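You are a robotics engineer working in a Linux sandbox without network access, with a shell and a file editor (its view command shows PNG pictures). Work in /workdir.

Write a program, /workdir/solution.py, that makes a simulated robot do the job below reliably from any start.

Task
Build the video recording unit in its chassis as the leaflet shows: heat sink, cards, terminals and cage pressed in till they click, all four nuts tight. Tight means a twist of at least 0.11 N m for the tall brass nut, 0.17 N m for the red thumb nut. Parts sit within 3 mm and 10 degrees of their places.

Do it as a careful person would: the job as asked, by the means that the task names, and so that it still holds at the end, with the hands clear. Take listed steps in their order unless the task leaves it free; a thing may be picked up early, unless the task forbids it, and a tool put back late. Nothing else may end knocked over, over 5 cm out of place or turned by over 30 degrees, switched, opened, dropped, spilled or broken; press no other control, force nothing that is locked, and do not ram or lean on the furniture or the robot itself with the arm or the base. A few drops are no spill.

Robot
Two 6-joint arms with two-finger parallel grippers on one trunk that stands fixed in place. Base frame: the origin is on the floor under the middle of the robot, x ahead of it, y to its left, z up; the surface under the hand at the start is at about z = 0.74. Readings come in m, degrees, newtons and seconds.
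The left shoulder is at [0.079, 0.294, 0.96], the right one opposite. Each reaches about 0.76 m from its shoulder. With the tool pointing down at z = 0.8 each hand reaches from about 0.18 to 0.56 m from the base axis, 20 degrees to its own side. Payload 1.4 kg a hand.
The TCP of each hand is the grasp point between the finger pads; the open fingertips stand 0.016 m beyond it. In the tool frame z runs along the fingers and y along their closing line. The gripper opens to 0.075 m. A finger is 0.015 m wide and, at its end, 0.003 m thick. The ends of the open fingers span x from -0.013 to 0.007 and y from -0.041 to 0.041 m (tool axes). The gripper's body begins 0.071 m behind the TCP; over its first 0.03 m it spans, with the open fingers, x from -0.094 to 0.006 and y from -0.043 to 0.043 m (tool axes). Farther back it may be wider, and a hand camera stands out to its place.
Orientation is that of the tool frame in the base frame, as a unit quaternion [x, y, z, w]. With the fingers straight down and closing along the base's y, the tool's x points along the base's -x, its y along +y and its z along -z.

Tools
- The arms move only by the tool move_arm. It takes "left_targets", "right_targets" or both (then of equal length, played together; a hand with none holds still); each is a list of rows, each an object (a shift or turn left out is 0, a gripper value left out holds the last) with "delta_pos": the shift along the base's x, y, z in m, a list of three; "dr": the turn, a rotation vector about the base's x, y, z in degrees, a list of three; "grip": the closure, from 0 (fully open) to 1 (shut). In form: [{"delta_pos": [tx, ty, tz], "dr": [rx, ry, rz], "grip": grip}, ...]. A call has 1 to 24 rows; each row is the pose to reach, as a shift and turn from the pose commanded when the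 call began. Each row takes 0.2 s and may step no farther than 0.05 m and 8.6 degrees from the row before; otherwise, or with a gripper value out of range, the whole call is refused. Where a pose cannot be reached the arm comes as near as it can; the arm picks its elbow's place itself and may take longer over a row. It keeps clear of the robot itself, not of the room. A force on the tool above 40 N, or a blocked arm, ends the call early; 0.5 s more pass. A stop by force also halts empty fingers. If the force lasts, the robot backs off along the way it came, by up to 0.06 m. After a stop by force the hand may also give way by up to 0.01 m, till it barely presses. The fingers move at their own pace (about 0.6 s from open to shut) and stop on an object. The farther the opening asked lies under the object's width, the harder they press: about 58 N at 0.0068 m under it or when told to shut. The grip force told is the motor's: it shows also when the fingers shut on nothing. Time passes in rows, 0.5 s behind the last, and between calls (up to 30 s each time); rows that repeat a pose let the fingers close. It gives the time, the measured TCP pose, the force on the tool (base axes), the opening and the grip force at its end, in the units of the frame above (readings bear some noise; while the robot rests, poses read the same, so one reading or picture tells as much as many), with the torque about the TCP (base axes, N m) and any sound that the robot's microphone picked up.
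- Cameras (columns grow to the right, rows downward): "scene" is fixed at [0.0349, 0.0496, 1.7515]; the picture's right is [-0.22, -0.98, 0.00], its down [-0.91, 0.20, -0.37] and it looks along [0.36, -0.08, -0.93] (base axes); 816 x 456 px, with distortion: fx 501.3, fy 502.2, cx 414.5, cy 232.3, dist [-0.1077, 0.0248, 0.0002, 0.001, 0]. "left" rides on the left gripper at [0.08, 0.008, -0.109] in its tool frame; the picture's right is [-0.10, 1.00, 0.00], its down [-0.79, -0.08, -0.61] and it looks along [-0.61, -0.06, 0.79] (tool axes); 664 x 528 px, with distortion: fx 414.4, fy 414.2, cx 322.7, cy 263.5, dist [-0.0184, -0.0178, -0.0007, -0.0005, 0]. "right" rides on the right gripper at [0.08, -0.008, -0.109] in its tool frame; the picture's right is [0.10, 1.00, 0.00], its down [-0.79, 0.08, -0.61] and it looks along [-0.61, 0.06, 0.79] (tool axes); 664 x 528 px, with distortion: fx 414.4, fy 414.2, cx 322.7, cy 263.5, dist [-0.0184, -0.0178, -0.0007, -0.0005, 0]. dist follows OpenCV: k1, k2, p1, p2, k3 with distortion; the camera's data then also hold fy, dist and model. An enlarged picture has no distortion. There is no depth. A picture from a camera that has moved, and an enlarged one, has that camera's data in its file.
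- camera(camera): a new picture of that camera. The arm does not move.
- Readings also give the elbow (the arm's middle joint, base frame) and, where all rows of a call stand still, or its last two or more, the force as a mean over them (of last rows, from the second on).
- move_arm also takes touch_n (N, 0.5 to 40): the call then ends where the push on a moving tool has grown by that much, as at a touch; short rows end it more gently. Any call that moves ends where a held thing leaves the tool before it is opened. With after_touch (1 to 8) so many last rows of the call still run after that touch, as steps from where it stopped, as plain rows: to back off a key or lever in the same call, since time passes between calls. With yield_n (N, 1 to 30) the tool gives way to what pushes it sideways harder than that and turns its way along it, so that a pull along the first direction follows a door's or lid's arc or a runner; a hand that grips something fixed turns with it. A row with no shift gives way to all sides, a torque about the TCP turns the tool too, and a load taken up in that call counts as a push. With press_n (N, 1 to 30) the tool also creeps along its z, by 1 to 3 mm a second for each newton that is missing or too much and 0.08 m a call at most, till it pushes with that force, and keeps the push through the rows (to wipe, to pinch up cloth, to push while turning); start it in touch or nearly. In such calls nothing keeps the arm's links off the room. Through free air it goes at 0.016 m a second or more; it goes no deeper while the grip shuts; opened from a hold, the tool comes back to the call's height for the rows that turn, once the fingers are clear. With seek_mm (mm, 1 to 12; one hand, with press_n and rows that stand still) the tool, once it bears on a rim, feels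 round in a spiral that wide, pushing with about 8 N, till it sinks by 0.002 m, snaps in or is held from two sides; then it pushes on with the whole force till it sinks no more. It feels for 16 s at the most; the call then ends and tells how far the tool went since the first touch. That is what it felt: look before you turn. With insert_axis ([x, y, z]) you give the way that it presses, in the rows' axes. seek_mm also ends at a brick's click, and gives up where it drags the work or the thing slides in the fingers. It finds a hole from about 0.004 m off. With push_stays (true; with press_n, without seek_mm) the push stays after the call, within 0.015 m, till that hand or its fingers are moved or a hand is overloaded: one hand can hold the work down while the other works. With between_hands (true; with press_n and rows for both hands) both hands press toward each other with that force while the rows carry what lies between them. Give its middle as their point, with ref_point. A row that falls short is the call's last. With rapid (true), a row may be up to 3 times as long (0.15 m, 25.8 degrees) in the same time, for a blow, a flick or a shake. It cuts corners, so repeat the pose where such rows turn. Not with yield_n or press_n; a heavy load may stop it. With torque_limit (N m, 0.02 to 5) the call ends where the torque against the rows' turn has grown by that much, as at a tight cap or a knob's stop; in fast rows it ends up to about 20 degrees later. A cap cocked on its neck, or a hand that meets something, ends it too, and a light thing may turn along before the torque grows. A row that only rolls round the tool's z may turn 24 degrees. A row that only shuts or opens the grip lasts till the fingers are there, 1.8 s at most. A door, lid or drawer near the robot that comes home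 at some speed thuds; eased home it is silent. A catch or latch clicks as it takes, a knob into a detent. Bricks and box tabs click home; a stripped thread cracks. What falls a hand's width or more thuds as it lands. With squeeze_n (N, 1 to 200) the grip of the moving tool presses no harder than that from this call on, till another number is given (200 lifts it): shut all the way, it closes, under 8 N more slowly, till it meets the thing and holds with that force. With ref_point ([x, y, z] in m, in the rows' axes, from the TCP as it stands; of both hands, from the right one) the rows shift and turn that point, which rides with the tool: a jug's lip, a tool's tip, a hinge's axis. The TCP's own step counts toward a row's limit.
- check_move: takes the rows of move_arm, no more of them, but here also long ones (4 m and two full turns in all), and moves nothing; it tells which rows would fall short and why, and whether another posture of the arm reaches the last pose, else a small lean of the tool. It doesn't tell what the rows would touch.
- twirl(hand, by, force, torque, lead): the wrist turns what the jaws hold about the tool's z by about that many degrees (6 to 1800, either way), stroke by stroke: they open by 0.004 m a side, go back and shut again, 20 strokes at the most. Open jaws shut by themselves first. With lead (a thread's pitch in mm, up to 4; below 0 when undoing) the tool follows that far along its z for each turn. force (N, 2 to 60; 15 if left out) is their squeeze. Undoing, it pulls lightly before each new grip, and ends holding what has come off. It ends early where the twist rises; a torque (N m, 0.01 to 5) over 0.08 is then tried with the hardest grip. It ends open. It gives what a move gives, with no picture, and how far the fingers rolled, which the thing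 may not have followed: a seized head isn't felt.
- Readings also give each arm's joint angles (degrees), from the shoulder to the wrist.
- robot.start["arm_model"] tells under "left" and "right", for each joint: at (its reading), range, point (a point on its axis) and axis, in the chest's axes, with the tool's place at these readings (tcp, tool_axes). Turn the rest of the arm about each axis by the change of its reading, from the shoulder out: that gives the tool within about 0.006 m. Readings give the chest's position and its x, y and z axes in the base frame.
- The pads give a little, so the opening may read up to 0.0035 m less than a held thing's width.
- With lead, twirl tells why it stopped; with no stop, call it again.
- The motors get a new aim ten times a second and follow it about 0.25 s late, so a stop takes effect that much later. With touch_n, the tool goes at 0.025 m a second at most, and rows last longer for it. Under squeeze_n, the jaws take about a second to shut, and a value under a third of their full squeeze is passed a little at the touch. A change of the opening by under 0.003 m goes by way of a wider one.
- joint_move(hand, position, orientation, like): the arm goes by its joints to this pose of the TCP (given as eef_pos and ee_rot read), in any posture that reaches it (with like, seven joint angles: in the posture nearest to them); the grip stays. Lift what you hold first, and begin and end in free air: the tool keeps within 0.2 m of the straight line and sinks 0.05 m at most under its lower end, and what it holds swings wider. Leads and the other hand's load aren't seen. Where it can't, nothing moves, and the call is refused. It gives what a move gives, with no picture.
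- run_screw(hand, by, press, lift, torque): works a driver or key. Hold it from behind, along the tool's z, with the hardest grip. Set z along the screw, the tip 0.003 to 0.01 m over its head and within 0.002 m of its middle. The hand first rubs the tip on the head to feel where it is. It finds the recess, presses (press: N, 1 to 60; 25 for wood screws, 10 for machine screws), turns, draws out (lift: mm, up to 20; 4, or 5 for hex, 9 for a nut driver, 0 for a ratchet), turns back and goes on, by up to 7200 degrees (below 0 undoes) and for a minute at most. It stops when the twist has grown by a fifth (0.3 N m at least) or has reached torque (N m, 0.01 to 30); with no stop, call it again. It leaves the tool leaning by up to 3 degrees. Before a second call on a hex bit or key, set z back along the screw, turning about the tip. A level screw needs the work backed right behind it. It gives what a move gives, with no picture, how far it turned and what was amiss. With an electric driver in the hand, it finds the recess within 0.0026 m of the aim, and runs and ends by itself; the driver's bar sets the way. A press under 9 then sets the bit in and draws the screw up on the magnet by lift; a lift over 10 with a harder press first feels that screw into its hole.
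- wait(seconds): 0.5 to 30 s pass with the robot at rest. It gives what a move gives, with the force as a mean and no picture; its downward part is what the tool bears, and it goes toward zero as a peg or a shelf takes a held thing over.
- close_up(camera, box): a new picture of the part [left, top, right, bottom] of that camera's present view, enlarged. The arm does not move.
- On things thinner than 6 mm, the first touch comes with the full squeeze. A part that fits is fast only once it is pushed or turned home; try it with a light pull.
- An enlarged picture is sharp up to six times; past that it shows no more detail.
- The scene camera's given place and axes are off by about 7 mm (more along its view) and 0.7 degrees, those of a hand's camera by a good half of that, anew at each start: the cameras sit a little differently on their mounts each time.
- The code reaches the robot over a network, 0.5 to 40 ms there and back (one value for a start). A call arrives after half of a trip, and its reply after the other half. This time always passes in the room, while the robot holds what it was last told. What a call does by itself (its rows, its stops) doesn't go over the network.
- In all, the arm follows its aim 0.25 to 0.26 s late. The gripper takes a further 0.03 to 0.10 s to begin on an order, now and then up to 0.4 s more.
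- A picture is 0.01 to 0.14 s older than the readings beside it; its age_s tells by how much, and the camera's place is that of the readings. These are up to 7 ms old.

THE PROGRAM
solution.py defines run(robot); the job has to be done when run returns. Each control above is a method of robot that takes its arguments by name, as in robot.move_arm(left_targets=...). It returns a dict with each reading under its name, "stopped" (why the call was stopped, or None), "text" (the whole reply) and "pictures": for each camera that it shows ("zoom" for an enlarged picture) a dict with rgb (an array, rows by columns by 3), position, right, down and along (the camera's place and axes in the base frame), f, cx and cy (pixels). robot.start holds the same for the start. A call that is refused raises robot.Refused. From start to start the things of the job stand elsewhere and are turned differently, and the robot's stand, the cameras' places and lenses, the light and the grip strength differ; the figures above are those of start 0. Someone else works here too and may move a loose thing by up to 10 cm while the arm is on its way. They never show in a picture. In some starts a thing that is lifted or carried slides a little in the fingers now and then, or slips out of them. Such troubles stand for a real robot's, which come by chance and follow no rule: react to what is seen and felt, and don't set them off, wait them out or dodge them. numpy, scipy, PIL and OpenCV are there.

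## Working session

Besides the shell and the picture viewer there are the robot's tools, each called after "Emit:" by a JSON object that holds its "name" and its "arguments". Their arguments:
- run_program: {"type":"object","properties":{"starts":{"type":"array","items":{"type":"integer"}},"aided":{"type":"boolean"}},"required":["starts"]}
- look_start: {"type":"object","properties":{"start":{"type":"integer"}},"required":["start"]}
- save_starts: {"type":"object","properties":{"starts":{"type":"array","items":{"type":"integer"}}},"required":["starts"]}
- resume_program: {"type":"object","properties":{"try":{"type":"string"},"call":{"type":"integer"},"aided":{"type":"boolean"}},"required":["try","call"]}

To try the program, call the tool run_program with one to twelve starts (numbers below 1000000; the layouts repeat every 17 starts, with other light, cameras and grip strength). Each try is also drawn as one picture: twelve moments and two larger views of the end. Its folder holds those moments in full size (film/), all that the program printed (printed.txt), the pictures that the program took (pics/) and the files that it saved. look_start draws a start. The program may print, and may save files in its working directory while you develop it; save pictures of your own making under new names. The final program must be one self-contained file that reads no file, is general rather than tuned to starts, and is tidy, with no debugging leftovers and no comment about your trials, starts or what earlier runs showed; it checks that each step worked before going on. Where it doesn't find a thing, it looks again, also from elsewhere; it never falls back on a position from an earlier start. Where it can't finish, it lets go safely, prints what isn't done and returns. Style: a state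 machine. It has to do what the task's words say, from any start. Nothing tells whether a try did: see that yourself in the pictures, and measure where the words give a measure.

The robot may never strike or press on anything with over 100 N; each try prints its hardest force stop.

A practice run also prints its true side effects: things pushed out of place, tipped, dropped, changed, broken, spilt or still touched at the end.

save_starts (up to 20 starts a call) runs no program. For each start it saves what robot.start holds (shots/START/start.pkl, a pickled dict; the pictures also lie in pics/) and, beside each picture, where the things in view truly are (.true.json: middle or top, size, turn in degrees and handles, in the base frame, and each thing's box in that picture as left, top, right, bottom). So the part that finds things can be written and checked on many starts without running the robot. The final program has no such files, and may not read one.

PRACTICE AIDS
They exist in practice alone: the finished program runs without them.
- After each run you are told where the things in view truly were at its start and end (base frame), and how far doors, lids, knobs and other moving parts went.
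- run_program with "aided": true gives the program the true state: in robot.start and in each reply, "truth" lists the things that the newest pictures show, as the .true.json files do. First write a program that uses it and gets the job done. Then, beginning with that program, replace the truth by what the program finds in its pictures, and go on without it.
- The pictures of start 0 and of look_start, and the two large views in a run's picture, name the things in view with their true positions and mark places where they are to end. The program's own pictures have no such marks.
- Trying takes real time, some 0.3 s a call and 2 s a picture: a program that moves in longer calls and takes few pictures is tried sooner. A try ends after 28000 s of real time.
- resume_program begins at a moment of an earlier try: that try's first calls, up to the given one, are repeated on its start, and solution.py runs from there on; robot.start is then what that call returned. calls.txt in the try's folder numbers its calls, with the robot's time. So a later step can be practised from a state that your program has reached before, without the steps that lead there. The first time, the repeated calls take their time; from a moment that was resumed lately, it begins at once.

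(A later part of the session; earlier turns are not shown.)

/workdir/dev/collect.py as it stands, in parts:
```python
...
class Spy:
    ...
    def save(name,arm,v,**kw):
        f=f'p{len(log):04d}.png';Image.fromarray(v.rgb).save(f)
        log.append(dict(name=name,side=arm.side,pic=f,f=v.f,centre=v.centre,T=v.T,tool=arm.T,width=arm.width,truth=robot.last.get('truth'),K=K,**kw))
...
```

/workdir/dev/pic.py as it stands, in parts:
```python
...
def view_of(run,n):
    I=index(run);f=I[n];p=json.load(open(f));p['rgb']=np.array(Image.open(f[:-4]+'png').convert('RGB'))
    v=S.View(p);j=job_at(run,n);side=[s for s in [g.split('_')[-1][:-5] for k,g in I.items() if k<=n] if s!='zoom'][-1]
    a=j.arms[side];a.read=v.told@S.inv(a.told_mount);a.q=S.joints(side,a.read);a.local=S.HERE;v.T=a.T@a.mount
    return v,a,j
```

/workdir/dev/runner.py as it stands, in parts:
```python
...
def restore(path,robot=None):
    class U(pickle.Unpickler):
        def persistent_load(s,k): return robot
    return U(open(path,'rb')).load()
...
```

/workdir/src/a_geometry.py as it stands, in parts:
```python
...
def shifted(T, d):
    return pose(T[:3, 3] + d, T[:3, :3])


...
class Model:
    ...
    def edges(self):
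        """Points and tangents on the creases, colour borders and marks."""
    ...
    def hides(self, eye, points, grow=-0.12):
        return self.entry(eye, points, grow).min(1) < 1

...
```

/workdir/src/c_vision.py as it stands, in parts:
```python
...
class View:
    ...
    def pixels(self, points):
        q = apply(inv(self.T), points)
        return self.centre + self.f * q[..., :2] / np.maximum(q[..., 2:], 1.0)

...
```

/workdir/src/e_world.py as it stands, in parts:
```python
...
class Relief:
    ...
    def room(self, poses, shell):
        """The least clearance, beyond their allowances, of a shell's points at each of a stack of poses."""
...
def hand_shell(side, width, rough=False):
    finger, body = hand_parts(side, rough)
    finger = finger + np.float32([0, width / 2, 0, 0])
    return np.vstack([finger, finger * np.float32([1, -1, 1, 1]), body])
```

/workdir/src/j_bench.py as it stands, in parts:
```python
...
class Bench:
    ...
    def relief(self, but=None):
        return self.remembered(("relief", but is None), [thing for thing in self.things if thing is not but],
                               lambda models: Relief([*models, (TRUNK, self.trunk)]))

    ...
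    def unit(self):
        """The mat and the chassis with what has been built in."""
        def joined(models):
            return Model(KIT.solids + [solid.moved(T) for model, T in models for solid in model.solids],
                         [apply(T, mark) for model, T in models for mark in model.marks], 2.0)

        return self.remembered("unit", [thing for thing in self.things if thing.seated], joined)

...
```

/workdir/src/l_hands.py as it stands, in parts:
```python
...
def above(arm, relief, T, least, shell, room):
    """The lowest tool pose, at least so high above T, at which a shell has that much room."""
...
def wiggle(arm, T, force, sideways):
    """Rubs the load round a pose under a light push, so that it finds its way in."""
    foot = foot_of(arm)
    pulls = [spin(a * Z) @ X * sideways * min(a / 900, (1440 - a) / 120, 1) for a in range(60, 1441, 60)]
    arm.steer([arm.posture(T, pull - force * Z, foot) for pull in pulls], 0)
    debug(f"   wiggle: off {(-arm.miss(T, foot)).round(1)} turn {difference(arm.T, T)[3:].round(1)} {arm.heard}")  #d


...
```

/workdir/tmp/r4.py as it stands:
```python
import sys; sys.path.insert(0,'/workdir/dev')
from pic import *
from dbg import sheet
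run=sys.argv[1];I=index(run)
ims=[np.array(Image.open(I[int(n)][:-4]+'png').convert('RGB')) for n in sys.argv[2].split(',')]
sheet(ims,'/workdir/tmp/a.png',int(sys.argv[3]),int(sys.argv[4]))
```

```bash
cd /workdir && cat src/e_world.py && cat dev/off.py dev/pic.py && ls runs/029_start79/states | head -30
```

```text
# ------------------------------------------------------------------------------------------------- free space

GRID_LOW, GRID_SIZE = np.array([-620, -700]), np.array([960, 1400])
RINGS = (0, 1, 2, 3, 5, 8, 12, 18)
HERE = np.eye(4)


def stamp(heights, model, T):
    """Raises a height map (tenths of a mm, one cell for each mm) to the top of a model."""
    for solid in model.solids:
        corners = apply(T, solid.corners)[:, :2] - GRID_LOW
        low, high = (np.clip(np.round(v).astype(int), 0, GRID_SIZE) for v in (corners.min(0), corners.max(0) + 1))
        x, y = np.ogrid[low[0]:high[0], low[1]:high[1]]
        top, bottom = np.full((x.size, y.size), 1e3), -1e3
        for a, b, c, d in solid.planes @ inv(T):
            level = -(a * (x + GRID_LOW[0]) + b * (y + GRID_LOW[1]) + d - 0.3 * np.hypot(a, b))
            if c >= -1e-6:
                top = np.minimum(top, level / max(c, 1e-6))
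            else:
                bottom = np.maximum(bottom, level / c)
        window = heights[low[0]:high[0], low[1]:high[1]]
        window[:] = np.maximum(window, np.where(top > bottom, 10 * top, -1e4))


@functools.cache
def bare_heights():
    heights = np.full(GRID_SIZE, 10 * TABLE_Z, np.int16)
    heights[:int(TABLE_FRONT) - GRID_LOW[0] - 15] = -2000
    stamp(heights, KIT, HERE)
    stamp(heights, SURROUNDINGS, HERE)
    return heights


def ground(points):
    """The height of the mat or the table at these places."""
    x, y = np.asarray(points)[..., 0], np.asarray(points)[..., 1]
    return np.where((x > MAT[0][0]) & (x < MAT[0][1]) & (y > MAT[1][0]) & (y < MAT[1][1]), 0.0, TABLE_Z)


class Relief:
    """The highest thing within each of some distances from every place on the table."""

    def __init__(self, things, alone=False):
        heights = np.zeros(GRID_SIZE, np.int16) if alone else bare_heights().copy()
        for model, T in things:
            stamp(heights, model, T)
        levels = [heights]
        for r in range(1, RINGS[-1] + 1):
            heights = cv2.dilate(heights, cv2.getStructuringElement((cv2.MORPH_CROSS, cv2.MORPH_RECT)[r % 2], (3, 3)))
            if r in RINGS:
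                levels.append(heights)
        self.levels = cv2.merge(levels).reshape(-1, len(RINGS))

    @staticmethod
    def cells(points):
        x, y = (np.clip(points[..., k] + (0.5 - GRID_LOW[k]), 0, GRID_SIZE[k] - 1).astype(np.int32) for k in (0, 1))
        return x * GRID_SIZE[1] + y

    def height(self, points, ring=0):
        return self.levels[self.cells(points), ring] / 10

    def clearance(self, points):
        """How far points are from the nearest thing, up to the widest ring; negative under a surface."""
        over = points[..., 2:].astype(np.float32) - np.float32(0.1) * self.levels.take(self.cells(points), 0)
        nearest = np.minimum(over[..., 0], RINGS[-1])
        for k in range(1, len(RINGS)):
            nearest = np.minimum(nearest, np.maximum(over[..., k], RINGS[k - 1] + 0.5))
        return nearest

    def room(self, poses, shell):
        """The least clearance, beyond their allowances, of a shell's points at each of a stack of poses."""
        result = [np.zeros(0)]
        count = max(60000 // len(shell), 1)
        for k in range(0, len(poses), count):
            T = np.asarray(poses[k:k + count], np.float32)
            points = shell[:, :3] @ T[:, :3, :3].transpose(0, 2, 1) + T[:, None, :3, 3]
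            result.append((self.clearance(points) - shell[:, 3]).min(1))
        return np.concatenate(result)

    def shows(self, eye, points):
        """Whether points are in plain sight from the eye."""
        way = eye - points
        probes = points + np.arange(12, 160, 7)[:, None, None] * way
        return (self.height(probes, 2) < probes[..., 2]).all(0)


def surface(solids, spacing):
    """Points spread over the faces of solids."""
    points = []
    for solid in solids:
        for a, b, c in solid.corners[ConvexHull(solid.corners).simplices]:
            n = int(2 * max(np.linalg.norm(b - a), np.linalg.norm(c - a)) / spacing) + 1
            u, v = np.array([(i, j) for i in range(n + 1) for j in range(n + 1 - i)]).T[..., None] / n
            points.append(a + u * (b - a) + v * (c - a))
    ridges = along([ridge for solid in solids for ridge in solid.ridges()], spacing)[0]
    points = np.vstack([ridges, *points])
    first = np.unique(np.floor(points / spacing), axis=0, return_index=True)[1]
    return np.vstack([solid.corners for solid in solids] + [points[first]])


def shell_of(points, allowance):
    return np.c_[points, np.broadcast_to(allowance, len(points))].astype(np.float32)


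@functools.cache
def hand_parts(side, rough):
    """Points on one finger and on the rest of the hand, each with the clearance that it needs at the least."""
    finger, body = finger_solids(0)[len(FINGER) - 1:], body_solids(side)
    if rough:
        points = [np.unique(np.vstack([s.corners for s in solids]), axis=0) for solids in (finger[:4], body[:1] + body[3:])]
        points[0] = np.vstack([points[0], along([r for s in finger[:4] for r in s.ridges() if np.ptp(r[:, 2]) > 1], 9)[0]])
    else:
        points = [np.vstack([surface(finger[:2], 3), surface(finger[2:], 7)]), surface(body, 9)]
    return [shell_of(p, np.interp(-p[:, 2], (-16, 0, 15, 60, 200), (0, 0.3, 1.5, 3.5, 6))) for p in points]


def hand_shell(side, width, rough=False):
    finger, body = hand_parts(side, rough)
    finger = finger + np.float32([0, width / 2, 0, 0])
    return np.vstack([finger, finger * np.float32([1, -1, 1, 1]), body])
import sys,time,json,os; sys.path.insert(0,'/workdir/dev')
import runner
from runner import *
globals().update({k:v for k,v in S.__dict__.items() if not k.startswith('_') and k!='run'})
S.debug=lambda *a:print(*a);S.snap=S.trace=lambda *a:None
from data import KIND,verdict
def truth(n):
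    seen={}
    for c in ['scene','left','right']:
        for t in json.load(open(f'/workdir/shots/{n%17}/pics/000_{c}.true.json'))['things']: seen[(t['name'],tuple(t['centre']))]=t
    T=list(seen.values());K=np.array(next(t for t in T if t['name']=='dust filter')['centre'])*1000+(195,-17.85,0);K[2]=750
    return T,K
"""Program pictures with calibrated world poses."""
import sys;sys.path.insert(0,'/workdir/dev')
from runner import *
import functools
S.debug=lambda *a:None;S.snap=lambda *a:None;S.trace=lambda *a:None
@functools.lru_cache(4)
def state(f): return restore(f)
def job_at(run,n,after=True):
    F=sorted(glob.glob(f'/workdir/runs/{run}/states/*.pkl'));N=[int(os.path.basename(f)[:4]) for f in F]
    return state(next((f for f,k in zip(F,N) if k>=n),F[-1]) if after else [f for f,k in zip(F,N) if k<=n][-1])
@functools.cache
def index(run):
    F=sorted((f for f in glob.glob(f'/workdir/runs/{run}/pics/*.json') if not os.path.basename(f).startswith('000')),key=lambda f:int(os.path.basename(f).split('_')[0]))
    N=[int(l.split()[0]) for l in open(f'/workdir/runs/{run}/calls.txt') if l.split()[-1] in('camera','close_up')]
    assert len(F)==len(N),(len(F),len(N))
    return dict(zip(N,F))
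def view_of(run,n):
    I=index(run);f=I[n];p=json.load(open(f));p['rgb']=np.array(Image.open(f[:-4]+'png').convert('RGB'))
    v=S.View(p);j=job_at(run,n);side=[s for s in [g.split('_')[-1][:-5] for k,g in I.items() if k<=n] if s!='zoom'][-1]
    a=j.arms[side];a.read=v.told@S.inv(a.told_mount);a.q=S.joints(side,a.read);a.local=S.HERE;v.T=a.T@a.mount
    return v,a,j
0052_next_step.pkl
0052_plan.pkl
0052_search.pkl
0084_next_step.pkl
0084_plan.pkl
0084_search.pkl
0120_locate.pkl
0128_plan.pkl
0144_recover.pkl
0150_locate.pkl
0159_plan.pkl
0159_search.pkl
0164_recover.pkl
0169_locate.pkl
0176_plan.pkl
0209_reach_nut.pkl
0333_next_step.pkl
0333_search.pkl
0335_search.pkl
0337_search.pkl
0339_search.pkl
0342_search.pkl
0344_search.pkl
0347_search.pkl
0349_search.pkl
0352_search.pkl
0355_search.pkl
0358_search.pkl
0361_search.pkl
0365_search.pkl
```

```bash
cd /workdir && cat > tmp/q1.py <<'E'
import sys;sys.path.insert(0,'/workdir/dev')
from off import *
from builtins import print
j=restore('/workdir/runs/029_start79/states/0144_recover.pkl')
m=j.now.move;a=j.arms[m.side];rel=j.bench.relief()
tool=m.start@m.pick
print(tool.round(2), m.width)
T=above(a,rel,tool,24,hand_shell(a.side,WIDEST),5)
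print(T[:3,3])
for w in (75,65,55,45,35,28,22): print(w, [rel.room(shifted(tool,h*Z)[None],hand_shell(a.side,w))[0].round(1) for h in (0,10,20,30,40,50,60,70,80,90)])
E
python tmp/q1.py; python tmp/r4.py 029_start79 131,132,154,155 2 600
```

```text
[[ -0.07  -1.    -0.04  26.28]
 [ -0.86   0.08  -0.51 -10.3 ]
 [  0.51  -0.    -0.86  38.62]
 [  0.     0.     0.     1.  ]] 16
[ 26.28 -10.3   62.62]
75 [np.float64(-2.2), np.float64(5.1), np.float64(5.1), np.float64(5.1), np.float64(5.1), np.float64(5.2), np.float64(5.3), np.float64(5.4), np.float64(8.5), np.float64(12.0)]
65 [np.float64(-0.0), np.float64(0.4), np.float64(0.4), np.float64(0.4), np.float64(0.4), np.float64(0.4), np.float64(2.4), np.float64(2.5), np.float64(8.3), np.float64(12.0)]
55 [np.float64(-68.2), np.float64(-58.2), np.float64(-48.2), np.float64(-38.2), np.float64(-28.2), np.float64(-18.2), np.float64(-8.2), np.float64(1.5), np.float64(8.3), np.float64(12.0)]
45 [np.float64(-64.8), np.float64(-54.8), np.float64(-44.8), np.float64(-34.8), np.float64(-24.8), np.float64(-14.8), np.float64(-4.8), np.float64(2.5), np.float64(8.2), np.float64(12.0)]
35 [np.float64(2.2), np.float64(2.2), np.float64(2.2), np.float64(2.2), np.float64(2.2), np.float64(2.4), np.float64(3.3), np.float64(4.3), np.float64(8.2), np.float64(12.0)]
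28 [np.float64(2.4), np.float64(3.3), np.float64(3.3), np.float64(3.3), np.float64(3.3), np.float64(3.4), np.float64(5.3), np.float64(5.4), np.float64(8.5), np.float64(12.0)]
22 [np.float64(2.3), np.float64(2.4), np.float64(5.2), np.float64(5.2), np.float64(5.2), np.float64(5.3), np.float64(8.1), np.float64(8.4), np.float64(12.0), np.float64(12.0)]
```

View /workdir/tmp/a.png

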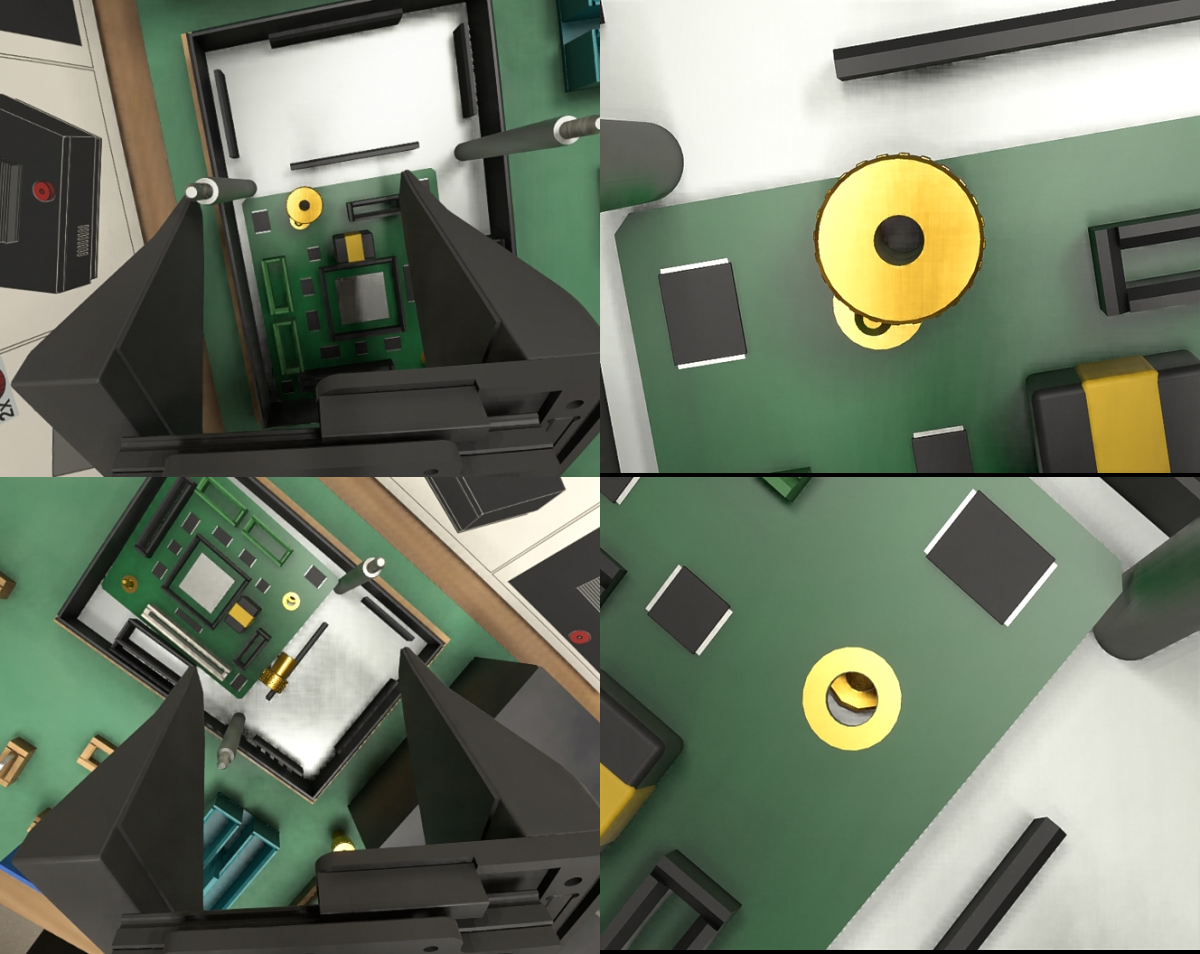

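```bash
cd /workdir && grep -n "== brass" runs/029_start70/debug.txt; awk '/== brass nut \[-24/{f=1} f' runs/029_start70/debug.txt | head -75 | sed -e 's/  */ /g' | cut -c1-170
```

```text
89: 107  148.3 == brass nut [30.  -5.  11.6]
222: 344  566.0 == brass nut [-24.   75.   11.6]
 344 566.0 == brass nut [-24. 75. 11.6]
 344 566.0 direct 14.9; pick [np.float64(9.9), inf] seat [np.float64(2.4), np.float64(1.6)]
 344 566.0 plan 14.9 left w16 lean 51>51 onto seat [129. 219. 1.] > [-24. 75. 12.]
 349 578.1 true [130.0, 219.8, 1.0] yaw -59.0 tilt 0 [-10.0, 12.0]
 349 578.1 true [29.0, -5.2, 23.0] yaw 5.0 tilt 0 [12.0, 34.0]
 349 578.1 register 0.90 n137 shift 1.4 miss [-3.8 1.6 0.7 -0.2 0.3 0.3] 
 349 578.1 seen 0.82 c0.66 s1.00 moved 1.9 0.0
 350 580.3 settle [0.6 0.1 1.1] 0.4
 354 584.7 at grip: miss [-0.9 0.2 -2.8] 0.2 force [-0.9 0.6 0.4]
 355 586.1 closed: width 14.7 of 16.0 squeeze 42.9 miss [-1.2 -0.1 -1.5]
 356 587.4 settle [-0. -0.2 1. ] 0.2
 358 591.3 UNSTEADY left [ 0. 0. 0.6 -0.2 0.1 0. ] [-1.8 1.8 -3.8 0.4 0.3 0. ]
 361 592.3 true [-17.0, 70.8, 49.0] yaw -51.0 tilt 1 [38.0, 60.0]
 361 592.3 true [29.0, -5.2, 23.0] yaw 5.0 tilt 0 [12.0, 34.0]
 361 592.3 register 0.65 n766 shift 1.3 miss [-0.4 -0.5 0.5 -0.2 -0.2 -0.2] 
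 361 592.3 held 0.85/0.85 e25/25 from anchor [-1.2 0.2 0.6 -0.1 1.2 0. ] 
 363 595.1 settle [ 1.5 -0.9 3.3] 0.4
 364 596.0 settle [ 0.3 -1.5 2.4] 0.2
 366 596.0 true [-21.0, 75.8, 37.0] yaw -51.0 tilt 1 [26.0, 48.0]
 366 596.0 true [29.0, -5.2, 23.0] yaw 5.0 tilt 0 [12.0, 34.0]
 366 596.0 register 0.61 n615 shift 1.2 miss [ 0. 0. -0.2 -0.1 -0. -0. ] 
 366 596.0 held 0.83/0.83 e26/26 from anchor [-1.1 0.1 0.6 -0.1 0.6 0. ] 
 368 599.4 lowered to 3.5: [ 2.3 -1.8 7.3 -0.6 -0.8 -0. ] 
 370 601.2 push 2: off [ 1.8 -2.2 1.8] turn [-0.8 -0.5 -0.2] F [ 0.6 -0.4 0.3] w 14.7 
 372 601.2 true [-18.0, 72.8, 29.0] yaw -51.0 tilt 2 [18.0, 41.0]
 372 601.2 true [29.0, -5.2, 23.0] yaw 5.0 tilt 0 [12.0, 34.0]
 372 601.2 register 0.61 n429 shift 1.2 miss [-0.6 0.9 0.6 -0.1 -0.8 0.1] 
 372 601.2 held 0.85/0.85 e21/21 from anchor [-0.7 0.1 0.4 -0.2 0.4 0.1] 
 372 601.2 seen at [ 1.4 -1.3 6.1 -0.8 -1.4 -0. ]
 377 607.0 settle [-0.9 -0.2 0.4] 0.1
 380 608.1 true [-18.0, 71.8, 23.0] yaw -51.0 tilt 0 [12.0, 34.0]
 380 608.1 true [29.0, -5.2, 23.0] yaw 5.0 tilt 0 [12.0, 34.0]
 380 608.1 register 0.64 n686 shift 1.1 miss [-0.1 -0.6 -0.3 -0.2 0.6 -0.2] 
 380 608.1 seated 0.83 c0.42 s0.87 n244 off [ 0.2 -1.6 1.9 0.1 0.4 -0. ]
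 380 608.1 stroke left 82.5 lean 48
 383 611.3 true [-18.0, 71.8, 23.0] yaw -51.0 tilt 0 [12.0, 34.0]
 383 611.3 true [29.0, -5.2, 23.0] yaw 5.0 tilt 0 [12.0, 34.0]
 383 611.3 register 0.58 n601 shift 1.1 miss [-0.6 -0.2 -0.7 0. -0. 0. ] 
 384 612.6 settle [-0.4 0. -0.3] 0.2
 385 614.1 at grip: miss [1.3 0.7 0.8] 0.2 force [-0.1 -0.2 1. ]
 395 626.8 first twists [0.05 0.02 0.05 0.01 0.03 0.03 0.05 0.07] w 14.4 sq 58.8
 397 633.8 stroke 82 twist 0.03 off [ 2.4 -0.7 -0.3 -0.3 -0.5 0.1] sq 58.9 
 398 638.0 TROUBLE in turn_nut: the fingers did not close on the nut
 400 640.4 settle [-1.1 0.7 -1.7] 0.6
 403 641.5 true [14.0, 63.8, 19.0] yaw -90.0 tilt 90 [8.0, 31.0]
 403 641.5 true [29.0, -5.2, 23.0] yaw 5.0 tilt 0 [12.0, 34.0]
 403 641.5 register 0.62 n728 shift 1.1 miss [ 0.9 0.9 -0.1 -0.1 0.3 -0.3] 
 403 641.5 seated 0.27 c-0.49 s0.92 n246 off [-0.3 -0.1 3.7 -1.2 2.5 0. ]
 403 641.5 search left gains [30, 33] missing []
 406 646.8 true [14.0, 63.8, 19.0] yaw -90.0 tilt 90 [8.0, 31.0]
 406 646.8 true [29.0, -5.2, 23.0] yaw 5.0 tilt 0 [12.0, 34.0]
 406 646.8 register 0.70 n943 shift 1.2 miss [-1. 0.3 0.1 0. 0. -0.1] 
 406 646.8 search left gains [25, 37] missing []
 409 652.5 true [14.0, 63.8, 19.0] yaw -90.0 tilt 90 [8.0, 31.0]
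 409 652.5 true [29.0, -5.2, 23.0] yaw 5.0 tilt 0 [12.0, 34.0]
 409 652.5 register 0.67 n1071 shift 1.2 miss [ 0.9 -0.5 -0.4 0.1 0.1 -0.1] 
 409 652.5 located 0.90 c0.00 s0.00 at [-24.2 74.9 9.3] up [ 0.47 -0.23 -0.85]
 409 652.5 search left gains [234, 213] missing ['brass nut']
 411 655.5 register 0.64 n537 shift 1.3 miss [1.7 0.6 0. 0. 0.3 0. ] 
 411 655.5 search left gains [30, 35] missing ['brass nut']
 415 663.6 register 0.60 n409 shift 1.2 miss [ 1.8 2.2 0.3 -0. 0. 0.2] 
 416 663.6 rummage brass nut at [15. 60. 14.]: 0.74 c0.47 s0.97
 416 663.6 search left gains [30, 35] missing []
 419 666.5 true [14.0, 63.8, 19.0] yaw -90.0 tilt 90 [8.0, 31.0]
 419 666.5 true [29.0, -5.2, 23.0] yaw 5.0 tilt 0 [12.0, 34.0]
 419 666.5 register 0.66 n968 shift 1.2 miss [-0.3 2.3 -0.1 0. 0. 0.2] 
 419 666.5 search left gains [24, 33] missing []
 422 671.5 true [14.0, 63.8, 19.0] yaw -90.0 tilt 90 [8.0, 31.0]
 422 671.5 true [29.0, -5.2, 23.0] yaw 5.0 tilt 0 [12.0, 34.0]
 422 671.5 register 0.66 n921 shift 1.2 miss [ 0.7 1.4 -0.1 0. 0.1 0.2] 
 422 671.5 located 0.67 c0.81 s0.94 at [ 3.1 64.5 19.6] up [-0.3 -0.95 -0.01]
 422 671.5 direct inf; pick [inf, inf] seat [np.float64(2.6), np.float64(1.6)]
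 422 671.5 direct inf; pick [inf, inf] seat [np.float64(2.6), np.float64(1.6)]
 422 671.5 no plan, so it is something else
 422 671.5 search left gains [201, 200] missing ['brass nut']
```

```bash
cd /workdir && for r in runs/029_start*; do echo $r; awk '/ == /{f=($0 ~ /nut/)} f && (/lowered/||/seen at/||/push/||/wiggle/||/seated/)' $r/debug.txt | sed -e 's/  */ /g' -e 's/turn.*//' -e 's/\[ /[/g' | awk '{ $2=""; printf "%s |", $0} /seated/{print ""}' | sed -e 's/lowered to/L/g' -e 's/push 2: off/P/g' -e 's/wiggle: off/W/g' | grep " L " | cut -c1-330; done
```

```text
runs/029_start68
119  L 3.5: [0.8 -0.8 4.8 -0.5 -0.4 0. ] |122  P [0.7 -0. -1.5] |124  seen at [2.9 -0.1 4.3 -2.9 -4.4 -0. ] |132  seated 0.28 c0.15 s0.88 n226 off [0.6 0.5 2.7 -2.8 1.9 0. ] |
156  L 3.5: [1.7 0.6 2.9 -0.2 -0.3 0. ] |160  P [1.4 1.2 -2.2] |162  seen at [0.8 -0.4 3.5 0.1 0.1 0. ] |171  seated 0.81 c0.84 s0.99 n243 off [0.4 0.2 4.2 -0. 0.2 0. ] |
333  L 3.5: [-0.1 -0. 3.1 0. -0. -0. ] |337  P [-0.2 -0.3 -1.6] |339  seen at [1. -0.2 3.7 0.2 0.1 0. ] |346  seated 0.82 c0.80 s1.00 n237 off [0.2 0.2 4.2 0.2 0.2 0. ] |
949  L 3.5: [1.1 -0.2 4.5 -0. -0. 0. ] |953  P [1. -1.1 -0.5] |955  seen at [1.5 -1.2 4. 0.4 -0.6 -0. ] |962  seated 0.85 c0.71 s0.92 n279 off [0.7 -1.4 4.1 0.5 0.2 -0. ] |
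1082  L 3.5: [-0.5 0.6 5.4 -0.2 0.2 0. ] |1086  P [-0.5 0.8 0.6] |1088  seen at [0.8 -0.3 4.7 -0.3 -0.1 -0. ] |1096  seated 0.83 c0.88 s1.00 n214 off [0.5 -0.2 2.8 -0. -0.4 -0. ] |
runs/029_start69
162  L 3.5: [1.3 -1.6 5. -0.5 -0.9 0. ] |165  P [0.6 -1.4 -2.1] |167  seen at [2.2 -0.9 3.1 -0. -0.1 0. ] |175  seated 0.82 c0.74 s0.91 n229 off [0.1 0.3 3.5 0.6 0.6 0. ] |
399  L 3.5: [-0.8 -0.1 4.1 0.1 0.2 0. ] |403  P [-0.8 1. -0.9] |405  seen at [-0.6 0.5 4.2 0. 0. -0. ] |413  seated 0.85 c0.80 s1.00 n247 off [0. 0.4 3.9 0.4 0.3 -0. ] |
1177  L 3.5: [0.7 -0.6 4. 0.1 -0.3 -0. ] |1180  P [0.7 0.5 -1.7] |1182  seen at [-2.6 -1.3 5.5 -0.1 -0.3 0. ] |1190  seated 0.88 c0.61 s0.92 n286 off [0.6 0.9 4.5 0.6 0.6 -0. ] |
1459  L 3.5: [-0.3 -0.7 5.2 -0.1 0.2 0. ] |1462  P [-0.2 -0.8 -0.7] |1464  seen at [-0.8 -0.9 6.1 -0.3 0.5 -0. ] |1466  W [-0.6 -1.3 -0.1] |1467  P [-0.3 -1.3 2. ] |1469  seen at [0. -0.9 5. -0.3 0.5 0. ] |1477  seated 0.81 c0.83 s0.97 n265 off [0.6 -0.6 4.7 1. 0.5 0. ] |
runs/029_start70
124  L 3.5: [-0.2 0.9 3.5 0.1 0. -0. ] |128  P [-1.3 0.8 -1.4] |130  seen at [-0.9 0.5 4. 0. 0.6 0. ] |138  seated 0.85 c0.84 s0.99 n246 off [0.1 0.2 4. -0. 0.1 -0. ] |
368  L 3.5: [2.3 -1.8 7.3 -0.6 -0.8 -0. ] |370  P [1.8 -2.2 1.8] |372  seen at [1.4 -1.3 6.1 -0.8 -1.4 -0. ] |380  seated 0.83 c0.42 s0.87 n244 off [0.2 -1.6 1.9 0.1 0.4 -0. ] |
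1316  L 3.5: [-0.1 0.2 7.7 0.2 -0.2 0. ] |1318  P [-0.9 0.5 -0.5] |1320  seen at [-1.1 0.5 3. 0.1 0.5 0. ] |1327  seated 0.84 c0.66 s0.93 n276 off [-0.4 1. 3.9 -0.1 0.8 0. ] |
1440  L 3.5: [0.2 1. 7. 0.3 -0. -0. ] |1441  P [-1.7 0.7 -1.7] |1443  seen at [-0.5 0. 3.1 0.8 0.4 0. ] |1451  seated 0.81 c0.84 s1.00 n237 off [-0.2 0.2 3.2 0.9 -0.6 -0. ] |
runs/029_start71
84  L 3.5: [0.2 -0.6 3.9 -0. 0.1 -0. ] |88  P [0.7 0.2 -0.8] |90  seen at [0.5 -0.1 3.7 0.6 -0. -0. ] |98  seated 0.81 c0.81 s1.00 n202 off [0.7 -0.4 4. 0.5 -0.3 -0. ] |
236  L 0.0: [-2. -1.4 -0.4 -0.2 0.5 -0. ] |258  L 0.0: [-0.4 -0.8 0.3 0. -0. 0.2] |282  L 3.5: [0.5 -1.8 3.2 -0.2 0.1 0. ] |286  P [0.5 -1.5 -1.3] |288  seen at [0.5 -1.4 4.2 0. 0.1 -0. ] |296  seated 0.81 c0.64 s0.87 n214 off [0.6 -0. 4.4 0.4 0.2 -0. ] |
837  L 3.5: [-0.2 -0.8 2.5 -0. 0.3 0. ] |841  P [0. 0.6 -2.2] |843  seen at [0.5 0.7 2.3 -0.7 0.4 -0. ] |850  seated 0.82 c0.90 s1.00 n236 off [0.4 0.5 4.8 -0.8 1.7 -0. ] |
960  L 3.5: [-0.6 0.6 5.9 0.3 -0.1 -0. ] |962  P [-0.4 -0.2 1.7] |964  seen at [0.2 0.2 5.8 1.4 0.4 -0. ] |972  seated 0.82 c0.87 s1.00 n235 off [0.6 -0.3 5.2 0.8 0.5 0. ] |
runs/029_start72
111  L 3.5: [0.3 0.5 4. -0. -0. -0. ] |115  P [0. 0.6 -1. ] |117  seen at [0.6 0.4 4.2 -0.2 0.2 -0. ] |125  seated 0.86 c-0.56 s1.00 n144 off [0.1 0.3 3. -0.3 0.9 0. ] |
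318  L 3.5: [-1.4 -0.5 10.3 -0.1 0.3 0. ] |321  P [-0.8 0.8 3.8] |323  seen at [-0. 0. 7.7 0.3 0.2 0. ] |326  W [-0.5 1. -4.4] |330  P [0.2 0.1 -1.3] |332  seen at [0.3 0.5 3.4 0. 0.2 -0. ] |339  seated 0.82 c0.70 s1.00 n204 off [0.2 0.1 3.3 -1.1 0.1 0. ] |
917  L 3.5: [-0.5 -0.1 4.5 0.2 0.2 0. ] |920  P [-0.9 0.1 -0.6] |922  seen at [-0.2 0. 4.4 0.6 0.4 -0. ] |929  seated 0.78 c0.82 s0.97 n264 off [0.2 0.2 4.4 1.8 -0.4 -0. ] |
1036  L 3.5: [0.6 0.6 7.2 0.3 -0.2 0. ] |1038  P [0.4 0.4 1.1] |1040  seen at [0.5 1.4 5.2 0.5 -0.3 0. ] |1048  seated 0.85 c0.87 s1.00 n201 off [0.6 0.3 3. 0.9 0.3 -0. ] |
runs/029_start73
113  L 3.5: [-0.3 0.9 2.7 0.1 -0. -0. ] |118  P [-0.9 1.3 -2.6] |120  seen at [0. 0.2 2.4 0.2 0.4 0. ] |128  seated 0.85 c0.18 s1.00 n144 off [0. 0.1 2.7 0.3 0.7 0. ] |
347  L 3.5: [1.4 1. 2.8 -0.1 -0.3 0. ] |351  P [0.8 0. -1.7] |353  seen at [0.4 -0.6 3.5 0.2 0.3 0. ] |361  seated 0.83 c0.81 s1.00 n239 off [-0.2 -0.4 4. -0.2 0.5 0. ] |
923  L 3.5: [0.2 -0.2 5.1 0.1 -0.3 0. ] |926  P [-0.4 -0.2 0. ] |928  seen at [-1.6 0.2 4.9 0.2 0.2 0. ] |936  seated 0.85 c0.68 s0.95 n270 off [0. 0.3 4.3 0.2 0.3 0. ] |
1033  L 3.5: [0.7 -1.2 4. -0.2 -0.3 0. ] |1036  P [0.7 -1.7 -1. ] |1038  seen at [0.4 -0.6 3.9 -1. -0.2 0. ] |1046  seated 0.83 c0.83 s1.00 n237 off [0.7 -0. 4. 0. 0.1 0. ] |
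runs/029_start74
99  L 3.5: [0.5 -1.4 3. -0.3 -0.2 -0. ] |103  P [-0.3 -1.7 -1.8] |105  seen at [0.6 -0.8 3.4 0.4 0.1 -0. ] |113  seated 0.85 c0.85 s1.00 n243 off [-0. -0.2 3.9 0.1 0.1 0. ] |
254  L 3.5: [0.3 -1.1 3.5 -0. -0. -0. ] |258  P [0.2 -0.4 -1.3] |260  seen at [0.3 0. 3.8 0.1 0.4 0. ] |268  seated 0.79 c0.80 s1.00 n224 off [0.2 0.1 4. 0.4 -0.1 0. ] |
860  L 3.5: [0.4 0.6 4.9 0. -0.2 -0. ] |863  P [0.2 0.2 -0. ] |865  seen at [0.4 0.2 4.4 -0.2 0.3 0. ] |872  seated 0.78 c0.86 s0.98 n260 off [-0.2 0.5 5. 0.6 1.3 -0. ] |
runs/029_start75
104  L 3.5: [1.5 -0.5 2.9 -0.1 -0.1 0. ] |108  P [1.4 -0.2 -2.1] |110  seen at [1.5 -0.6 3.2 -0.1 -0.2 -0. ] |119  seated 0.82 c0.76 s0.94 n234 off [0.2 0.4 3.8 0.3 0.7 0. ] |
327  L 3.5: [1.6 -1.1 10.8 -0.1 -0.5 0. ] |329  P [1.5 -0.8 7. ] |331  seen at [1.8 -1.5 11.4 -0.2 -0.5 0. ] |334  W [-0.7 0. -6.6] |339  P [-0.6 -0.2 0.1] |341  seen at [-0.5 0.4 4.4 0.1 0.2 0. ] |348  seated 0.83 c0.86 s1.00 n242 off [0. 0.1 4. 0.2 0.3 0. ] |
926  L 3.5: [-0.9 -1.5 4.2 0.4 -0.1 -0. ] |930  P [-1.1 -0.9 -0.9] |932  seen at [-0.6 -0.5 4.4 0.1 0.4 -0. ] |943  seated 0.32 c0.60 s0.91 n287 off [-0.6 -0.2 4.2 1.6 2.8 0. ] |
1127  L 3.5: [0.9 -0.3 3.4 0. -0.3 0. ] |1130  P [0.4 -0.5 -1.6] |1132  seen at [0.5 -1.2 4. 0.2 0.3 0. ] |1141  seated 0.84 c0.87 s0.97 n257 off [-0.4 -0.6 4.3 0.6 0.6 0. ] |
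runs/029_start77
104  L 3.5: [1. 0.3 3.6 -0.2 -0.1 -0. ] |108  P [0.3 -0. -1.3] |110  seen at [0.7 0.1 3.6 0.3 0.5 0. ] |118  seated 0.84 c0.83 s0.98 n240 off [0.3 0.3 4. -0.1 0.5 -0. ] |
293  L 3.5: [1. 0.4 3.5 -0.2 -0.3 -0. ] |296  P [0.6 0.4 -1.1] |298  seen at [-0. -0. 4. 0.4 0.1 -0. ] |306  seated 0.86 c0.80 s1.00 n237 off [0.4 0.1 4.2 0.3 0.6 0. ] |
878  L 3.5: [2.1 0.5 9.4 0.3 -0.3 0. ] |881  P [0.6 1.2 0.6] |883  seen at [0.4 0.7 4.4 0. 0.1 0. ] |890  seated 0.72 c0.71 s0.95 n279 off [0. 0.6 5.8 0.2 -0.4 -0. ] |
1014  L 0.0: [-0.2 0.4 0.7 0.1 0.1 0.2] |1043  L 3.5: [0.4 0.9 5.1 0.3 -0. -0. ] |1047  P [-0.2 1. 0.5] |1059  seen at [0.2 0.5 5.1 1.4 1.3 0. ] |1077  seated 0.83 c0.87 s1.00 n205 off [0.8 0.4 2.6 0.5 0.2 0. ] |
runs/029_start78
96  L 3.5: [-0.2 0.8 4.6 0.2 0.2 0. ] |100  P [-0.9 0.7 -0.9] |102  seen at [-0.2 0.4 4.1 0.3 -0.1 0. ] |110  seated 0.87 c0.73 s1.00 n145 off [0.3 0.3 3.4 -0.1 -0.2 -0. ] |
251  L 3.5: [0.3 0.4 3.7 0.2 -0.3 0. ] |254  P [-0.1 0.4 -1. ] |256  seen at [-0.3 0. 4. -0.2 0.4 -0. ] |264  seated 0.80 c0.78 s1.00 n229 off [0.1 0.1 3.8 0.3 -0.2 -0. ] |
786  L 3.5: [0.7 -0.8 7.2 -0.3 -0.5 0. ] |788  P [0.1 -0.2 -0.4] |790  seen at [0.5 -0.2 4.3 0.5 0.3 0. ] |797  seated 0.82 c0.73 s0.98 n262 off [0.2 0.1 4.9 0.6 0.2 -0. ] |
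905  L 3.5: [0.5 -0.1 4.1 0.1 -0.2 0. ] |908  P [1.5 -0.8 -0.5] |910  seen at [0.6 -1. 4. -0.6 -0.4 -0. ] |917  seated 0.85 c0.83 s1.00 n246 off [0.7 0.2 3.8 -0.6 0. 0. ] |
runs/029_start79
106  L 3.5: [-2.7 -1. 2.8 -0.2 0.3 -0. ] |109  P [-2.9 -1.5 -5.4] |111  seen at [-4.4 -7.3 0.9 -10. 2.4 0. ] |120  seated 0.08 c-0.40 s1.00 n145 off [-0.3 0.3 3.6 -1.8 0.7 0. ] |
192  L 3.5: [1.4 -1.7 12.4 -0.4 -0.4 -0. ] |194  P [1.5 -0.9 8.5] |196  seen at [0.3 -1.9 12.6 -0.8 -0.2 0. ] |199  W [-2.4 -0.4 -4.3] |200  P [-0.9 -0.2 -0.5] |202  seen at [0.5 -0.5 3.4 0.2 -0. -0. ] |209  seated 0.85 c0.63 s0.91 n240 off [0.2 -0. 3.8 0.1 0.2 -0. ] |
997  L 3.5: [0.7 0.4 4.7 0.4 -0.1 -0. ] |1001  P [0.3 -0. -0.2] |1003  seen at [0.2 -0.4 4.5 0.5 0.4 -0. ] |1010  seated 0.84 c0.81 s0.98 n248 off [0.1 0.1 5. 1.4 -0. -0. ] |
1110  L 3.5: [0.6 -1.3 3.9 -0.1 -0.3 -0. ] |1113  P [0.3 -1.3 -0.7] |1115  seen at [-0. -0.8 3.7 0.2 -0.3 -0. ] |1122  seated 0.89 c0.81 s0.98 n248 off [0.4 -0.2 4. 0.6 -0.3 0. ] |
runs/029_start81
114  L 3.5: [0.7 1.2 4. 0.2 -0.4 -0. ] |117  P [0.3 1.1 -1. ] |119  seen at [0.2 0.4 3.8 0.4 -0.4 -0. ] |128  seated 0.79 c0.78 s1.00 n206 off [0.5 0. 5. 0.3 -0.2 0. ] |
257  L 3.5: [0.7 0.1 3.8 -0. -0.1 0. ] |261  P [0.5 0. -0.9] |263  seen at [0.5 -0.1 4.2 0.5 0.1 0. ] |270  seated 0.72 c0.79 s1.00 n221 off [0.6 -0.1 4.8 -0.4 -0.1 0. ] |
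836  L 3.5: [0.7 0.4 4.1 0. 0.1 -0. ] |840  P [0.2 0.8 -1.3] |842  seen at [-0.1 -0. 3.2 -0.5 0.4 0. ] |850  seated 0.86 c0.88 s1.00 n204 off [0.2 -0.1 2.9 -0.7 -0.1 0. ] |
937  L 3.5: [0.4 -0.3 3.5 -0.3 0. -0. ] |941  P [0.1 0.1 -1.3] |943  seen at [0. 0.6 3.6 -0.8 -0.7 -0. ] |950  seated 0.83 c0.87 s1.00 n229 off [-0. 0.1 3.8 -0.6 -0.6 0. ] |
```

```bash
cd /workdir && cat > tmp/q2.py <<'E'
import sys;sys.path.insert(0,'/workdir/dev')
from pic import *
from builtins import print
import cv2
run=sys.argv[1];ims=[]
for n in map(int,sys.argv[2].split(',')):
    v,a,j=view_of(run,n)
    im=np.ascontiguousarray(v.rgb.astype(np.uint8)).copy()
    im=cv2.resize(im,None,fx=1.3,fy=1.3)
    m=j.bench.unit()
    P=m.edges()[0];hid=m.hides(v.T[:3,3],P)
    for p in v.pixels(P[~hid]): cv2.circle(im,tuple(int(x) for x in (p+.5)*1.3),1,(255,0,255),-1)
    ims.append(im);print(n,v.T[:3,3].round(),v.T[:3,2].round(2))
Image.fromarray(np.hstack(ims)).save('/workdir/tmp/a.png')
E
sed -n 1,60p src/c_vision.py; python tmp/q2.py 029_start70 365,371
```

```text
# ------------------------------------------------------------------------------------------------------ vision

EDGE_CONTRAST, EDGE_BIAS = 0.02, 0.25
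DIRECTIONS = 8
HAND_SIZE, HAND_FOCUS, HAND_CENTRE = np.array([664, 528]), 414.4, np.array([322.7, 263.5])


# Each colour is a mixture: weight, then mean and spread of red less green, blue less green and brightness.
# All are logarithms, taken relative to the mat as the same camera shows it.
PALETTE = {
    "mat": [(1, 0, 0, -.02, .04, .03, .2)],
    "table": [(1, .56, -.03, .06, .04, .05, .22)],
    "wood": [(.25, .35, -.13, -.64, .14, .09, .44), (.75, .54, -.08, -.02, .04, .05, .32)],
    "green": [(.41, -.08, -.31, -.85, .14, .06, .34), (.59, -.03, -.21, 0, .06, .07, .24)],
    "pcb": [(.19, .08, .03, -.29, .13, .09, .45), (.81, -.31, -.2, -.54, .12, .06, .25)],
    "brass": [(.17, .76, -1.04, -.95, .07, .25, .29), (.44, .62, -.78, -.46, .04, .1, .34),
              (.07, .47, -.53, .46, .07, .11, .21), (.32, .25, -.89, -.96, .09, .19, .25)],
    "yellow": [(.79, .53, -.72, .14, .03, .2, .28), (.21, .67, -.86, -.86, .11, .18, .36)],
    "red": [(.29, .99, .21, .08, .2, .03, .24), (.26, 1.13, -.05, -.93, .24, .07, .34), (.45, 1.43, .13, -.33, .1, .05, .23)],
    "teal": [(.3, -.33, .11, -1.08, .09, .06, .29), (.39, -.57, .26, -1.24, .12, .05, .33), (.31, -.21, .26, -.22, .17, .03, .28)],
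    "blue": [(1, 0, .63, -.47, .13, .14, .38)],
    "steel": [(.16, .52, -.07, -.39, .06, .08, .31), (.62, .35, .2, -.13, .04, .05, .57), (.22, .14, .03, -.34, .15, .05, .3)],
    "black": [(.4, .29, .08, -1.09, .15, .09, .48), (.6, .37, .24, -.57, .03, .04, .31)],
    "white": [(1, .34, .15, .08, .06, .06, .44)],
    "label": [(.73, .31, .08, -.27, .1, .07, .29), (.13, .53, .13, -.55, .1, .21, .34), (.14, 1, .69, -.92, .1, .09, .23)]}
COLOURS = list(PALETTE)
TINT_LOW, TINT_STEP, TINT_BINS = np.float32([-1, -1.8, -2.2]), np.float32([0.04, 0.04, 0.25]), (75, 80, 14)
COLOUR_WEIGHT = 0.1


def shades(rgb):
    return np.log(np.asarray(rgb, np.float32) + 10)


@functools.cache
def odds_table():
    """For each tint and each colour: how much likelier the tint is for that colour than for the ground (-1 to 1)."""
    tints = TINT_LOW + TINT_STEP * (np.indices(TINT_BINS).reshape(3, -1).T + 0.5)
    chances = []
    for parts in map(np.array, PALETTE.values()):
        spread = np.hypot(parts[:, 4:], (0.03, 0.03, 0.1))
        far = (((tints[:, None] - parts[:, 1:4]) / spread) ** 2).sum(2)
        chances.append((1 + far / 6) ** -4.5 @ (parts[:, 0] / spread.prod(1)))
    chances = np.array(chances).T + 0.1
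    plain = chances[:, :3] @ (0.5, 0.3, 0.1) + 0.1 * chances[:, 3:].mean(1)
    return np.tanh(0.35 * np.log(chances / plain[:, None])).astype(np.float32)


def colour_odds(rgb, white):
    x = shades(rgb) - np.float32(white)
    tints = np.stack([x[..., 0] - x[..., 1], x[..., 2] - x[..., 1], x.mean(-1)], -1)
    bins = np.clip((tints - TINT_LOW) / TINT_STEP, 0, np.subtract(TINT_BINS, 1)).astype(np.int32)
    return odds_table()[np.ravel_multi_index(np.moveaxis(bins, -1, 0), TINT_BINS)]


def edge_strength(J, direction):
    """How clearly each pixel of a structure tensor lies on an edge whose normal has that angle (radians)."""
    across = J @ np.float32([np.cos(direction) ** 2, np.sin(2 * direction), np.sin(direction) ** 2])
    return across / (across + (2 * EDGE_CONTRAST) ** 2) * (across / (J[..., 0] + J[..., 2] + 1e-9)) ** 3
365 [-168.   88.   53.] [ 1.   -0.07 -0.01]
371 [-167.   85.   43.] [ 1.   -0.07 -0.01]
```

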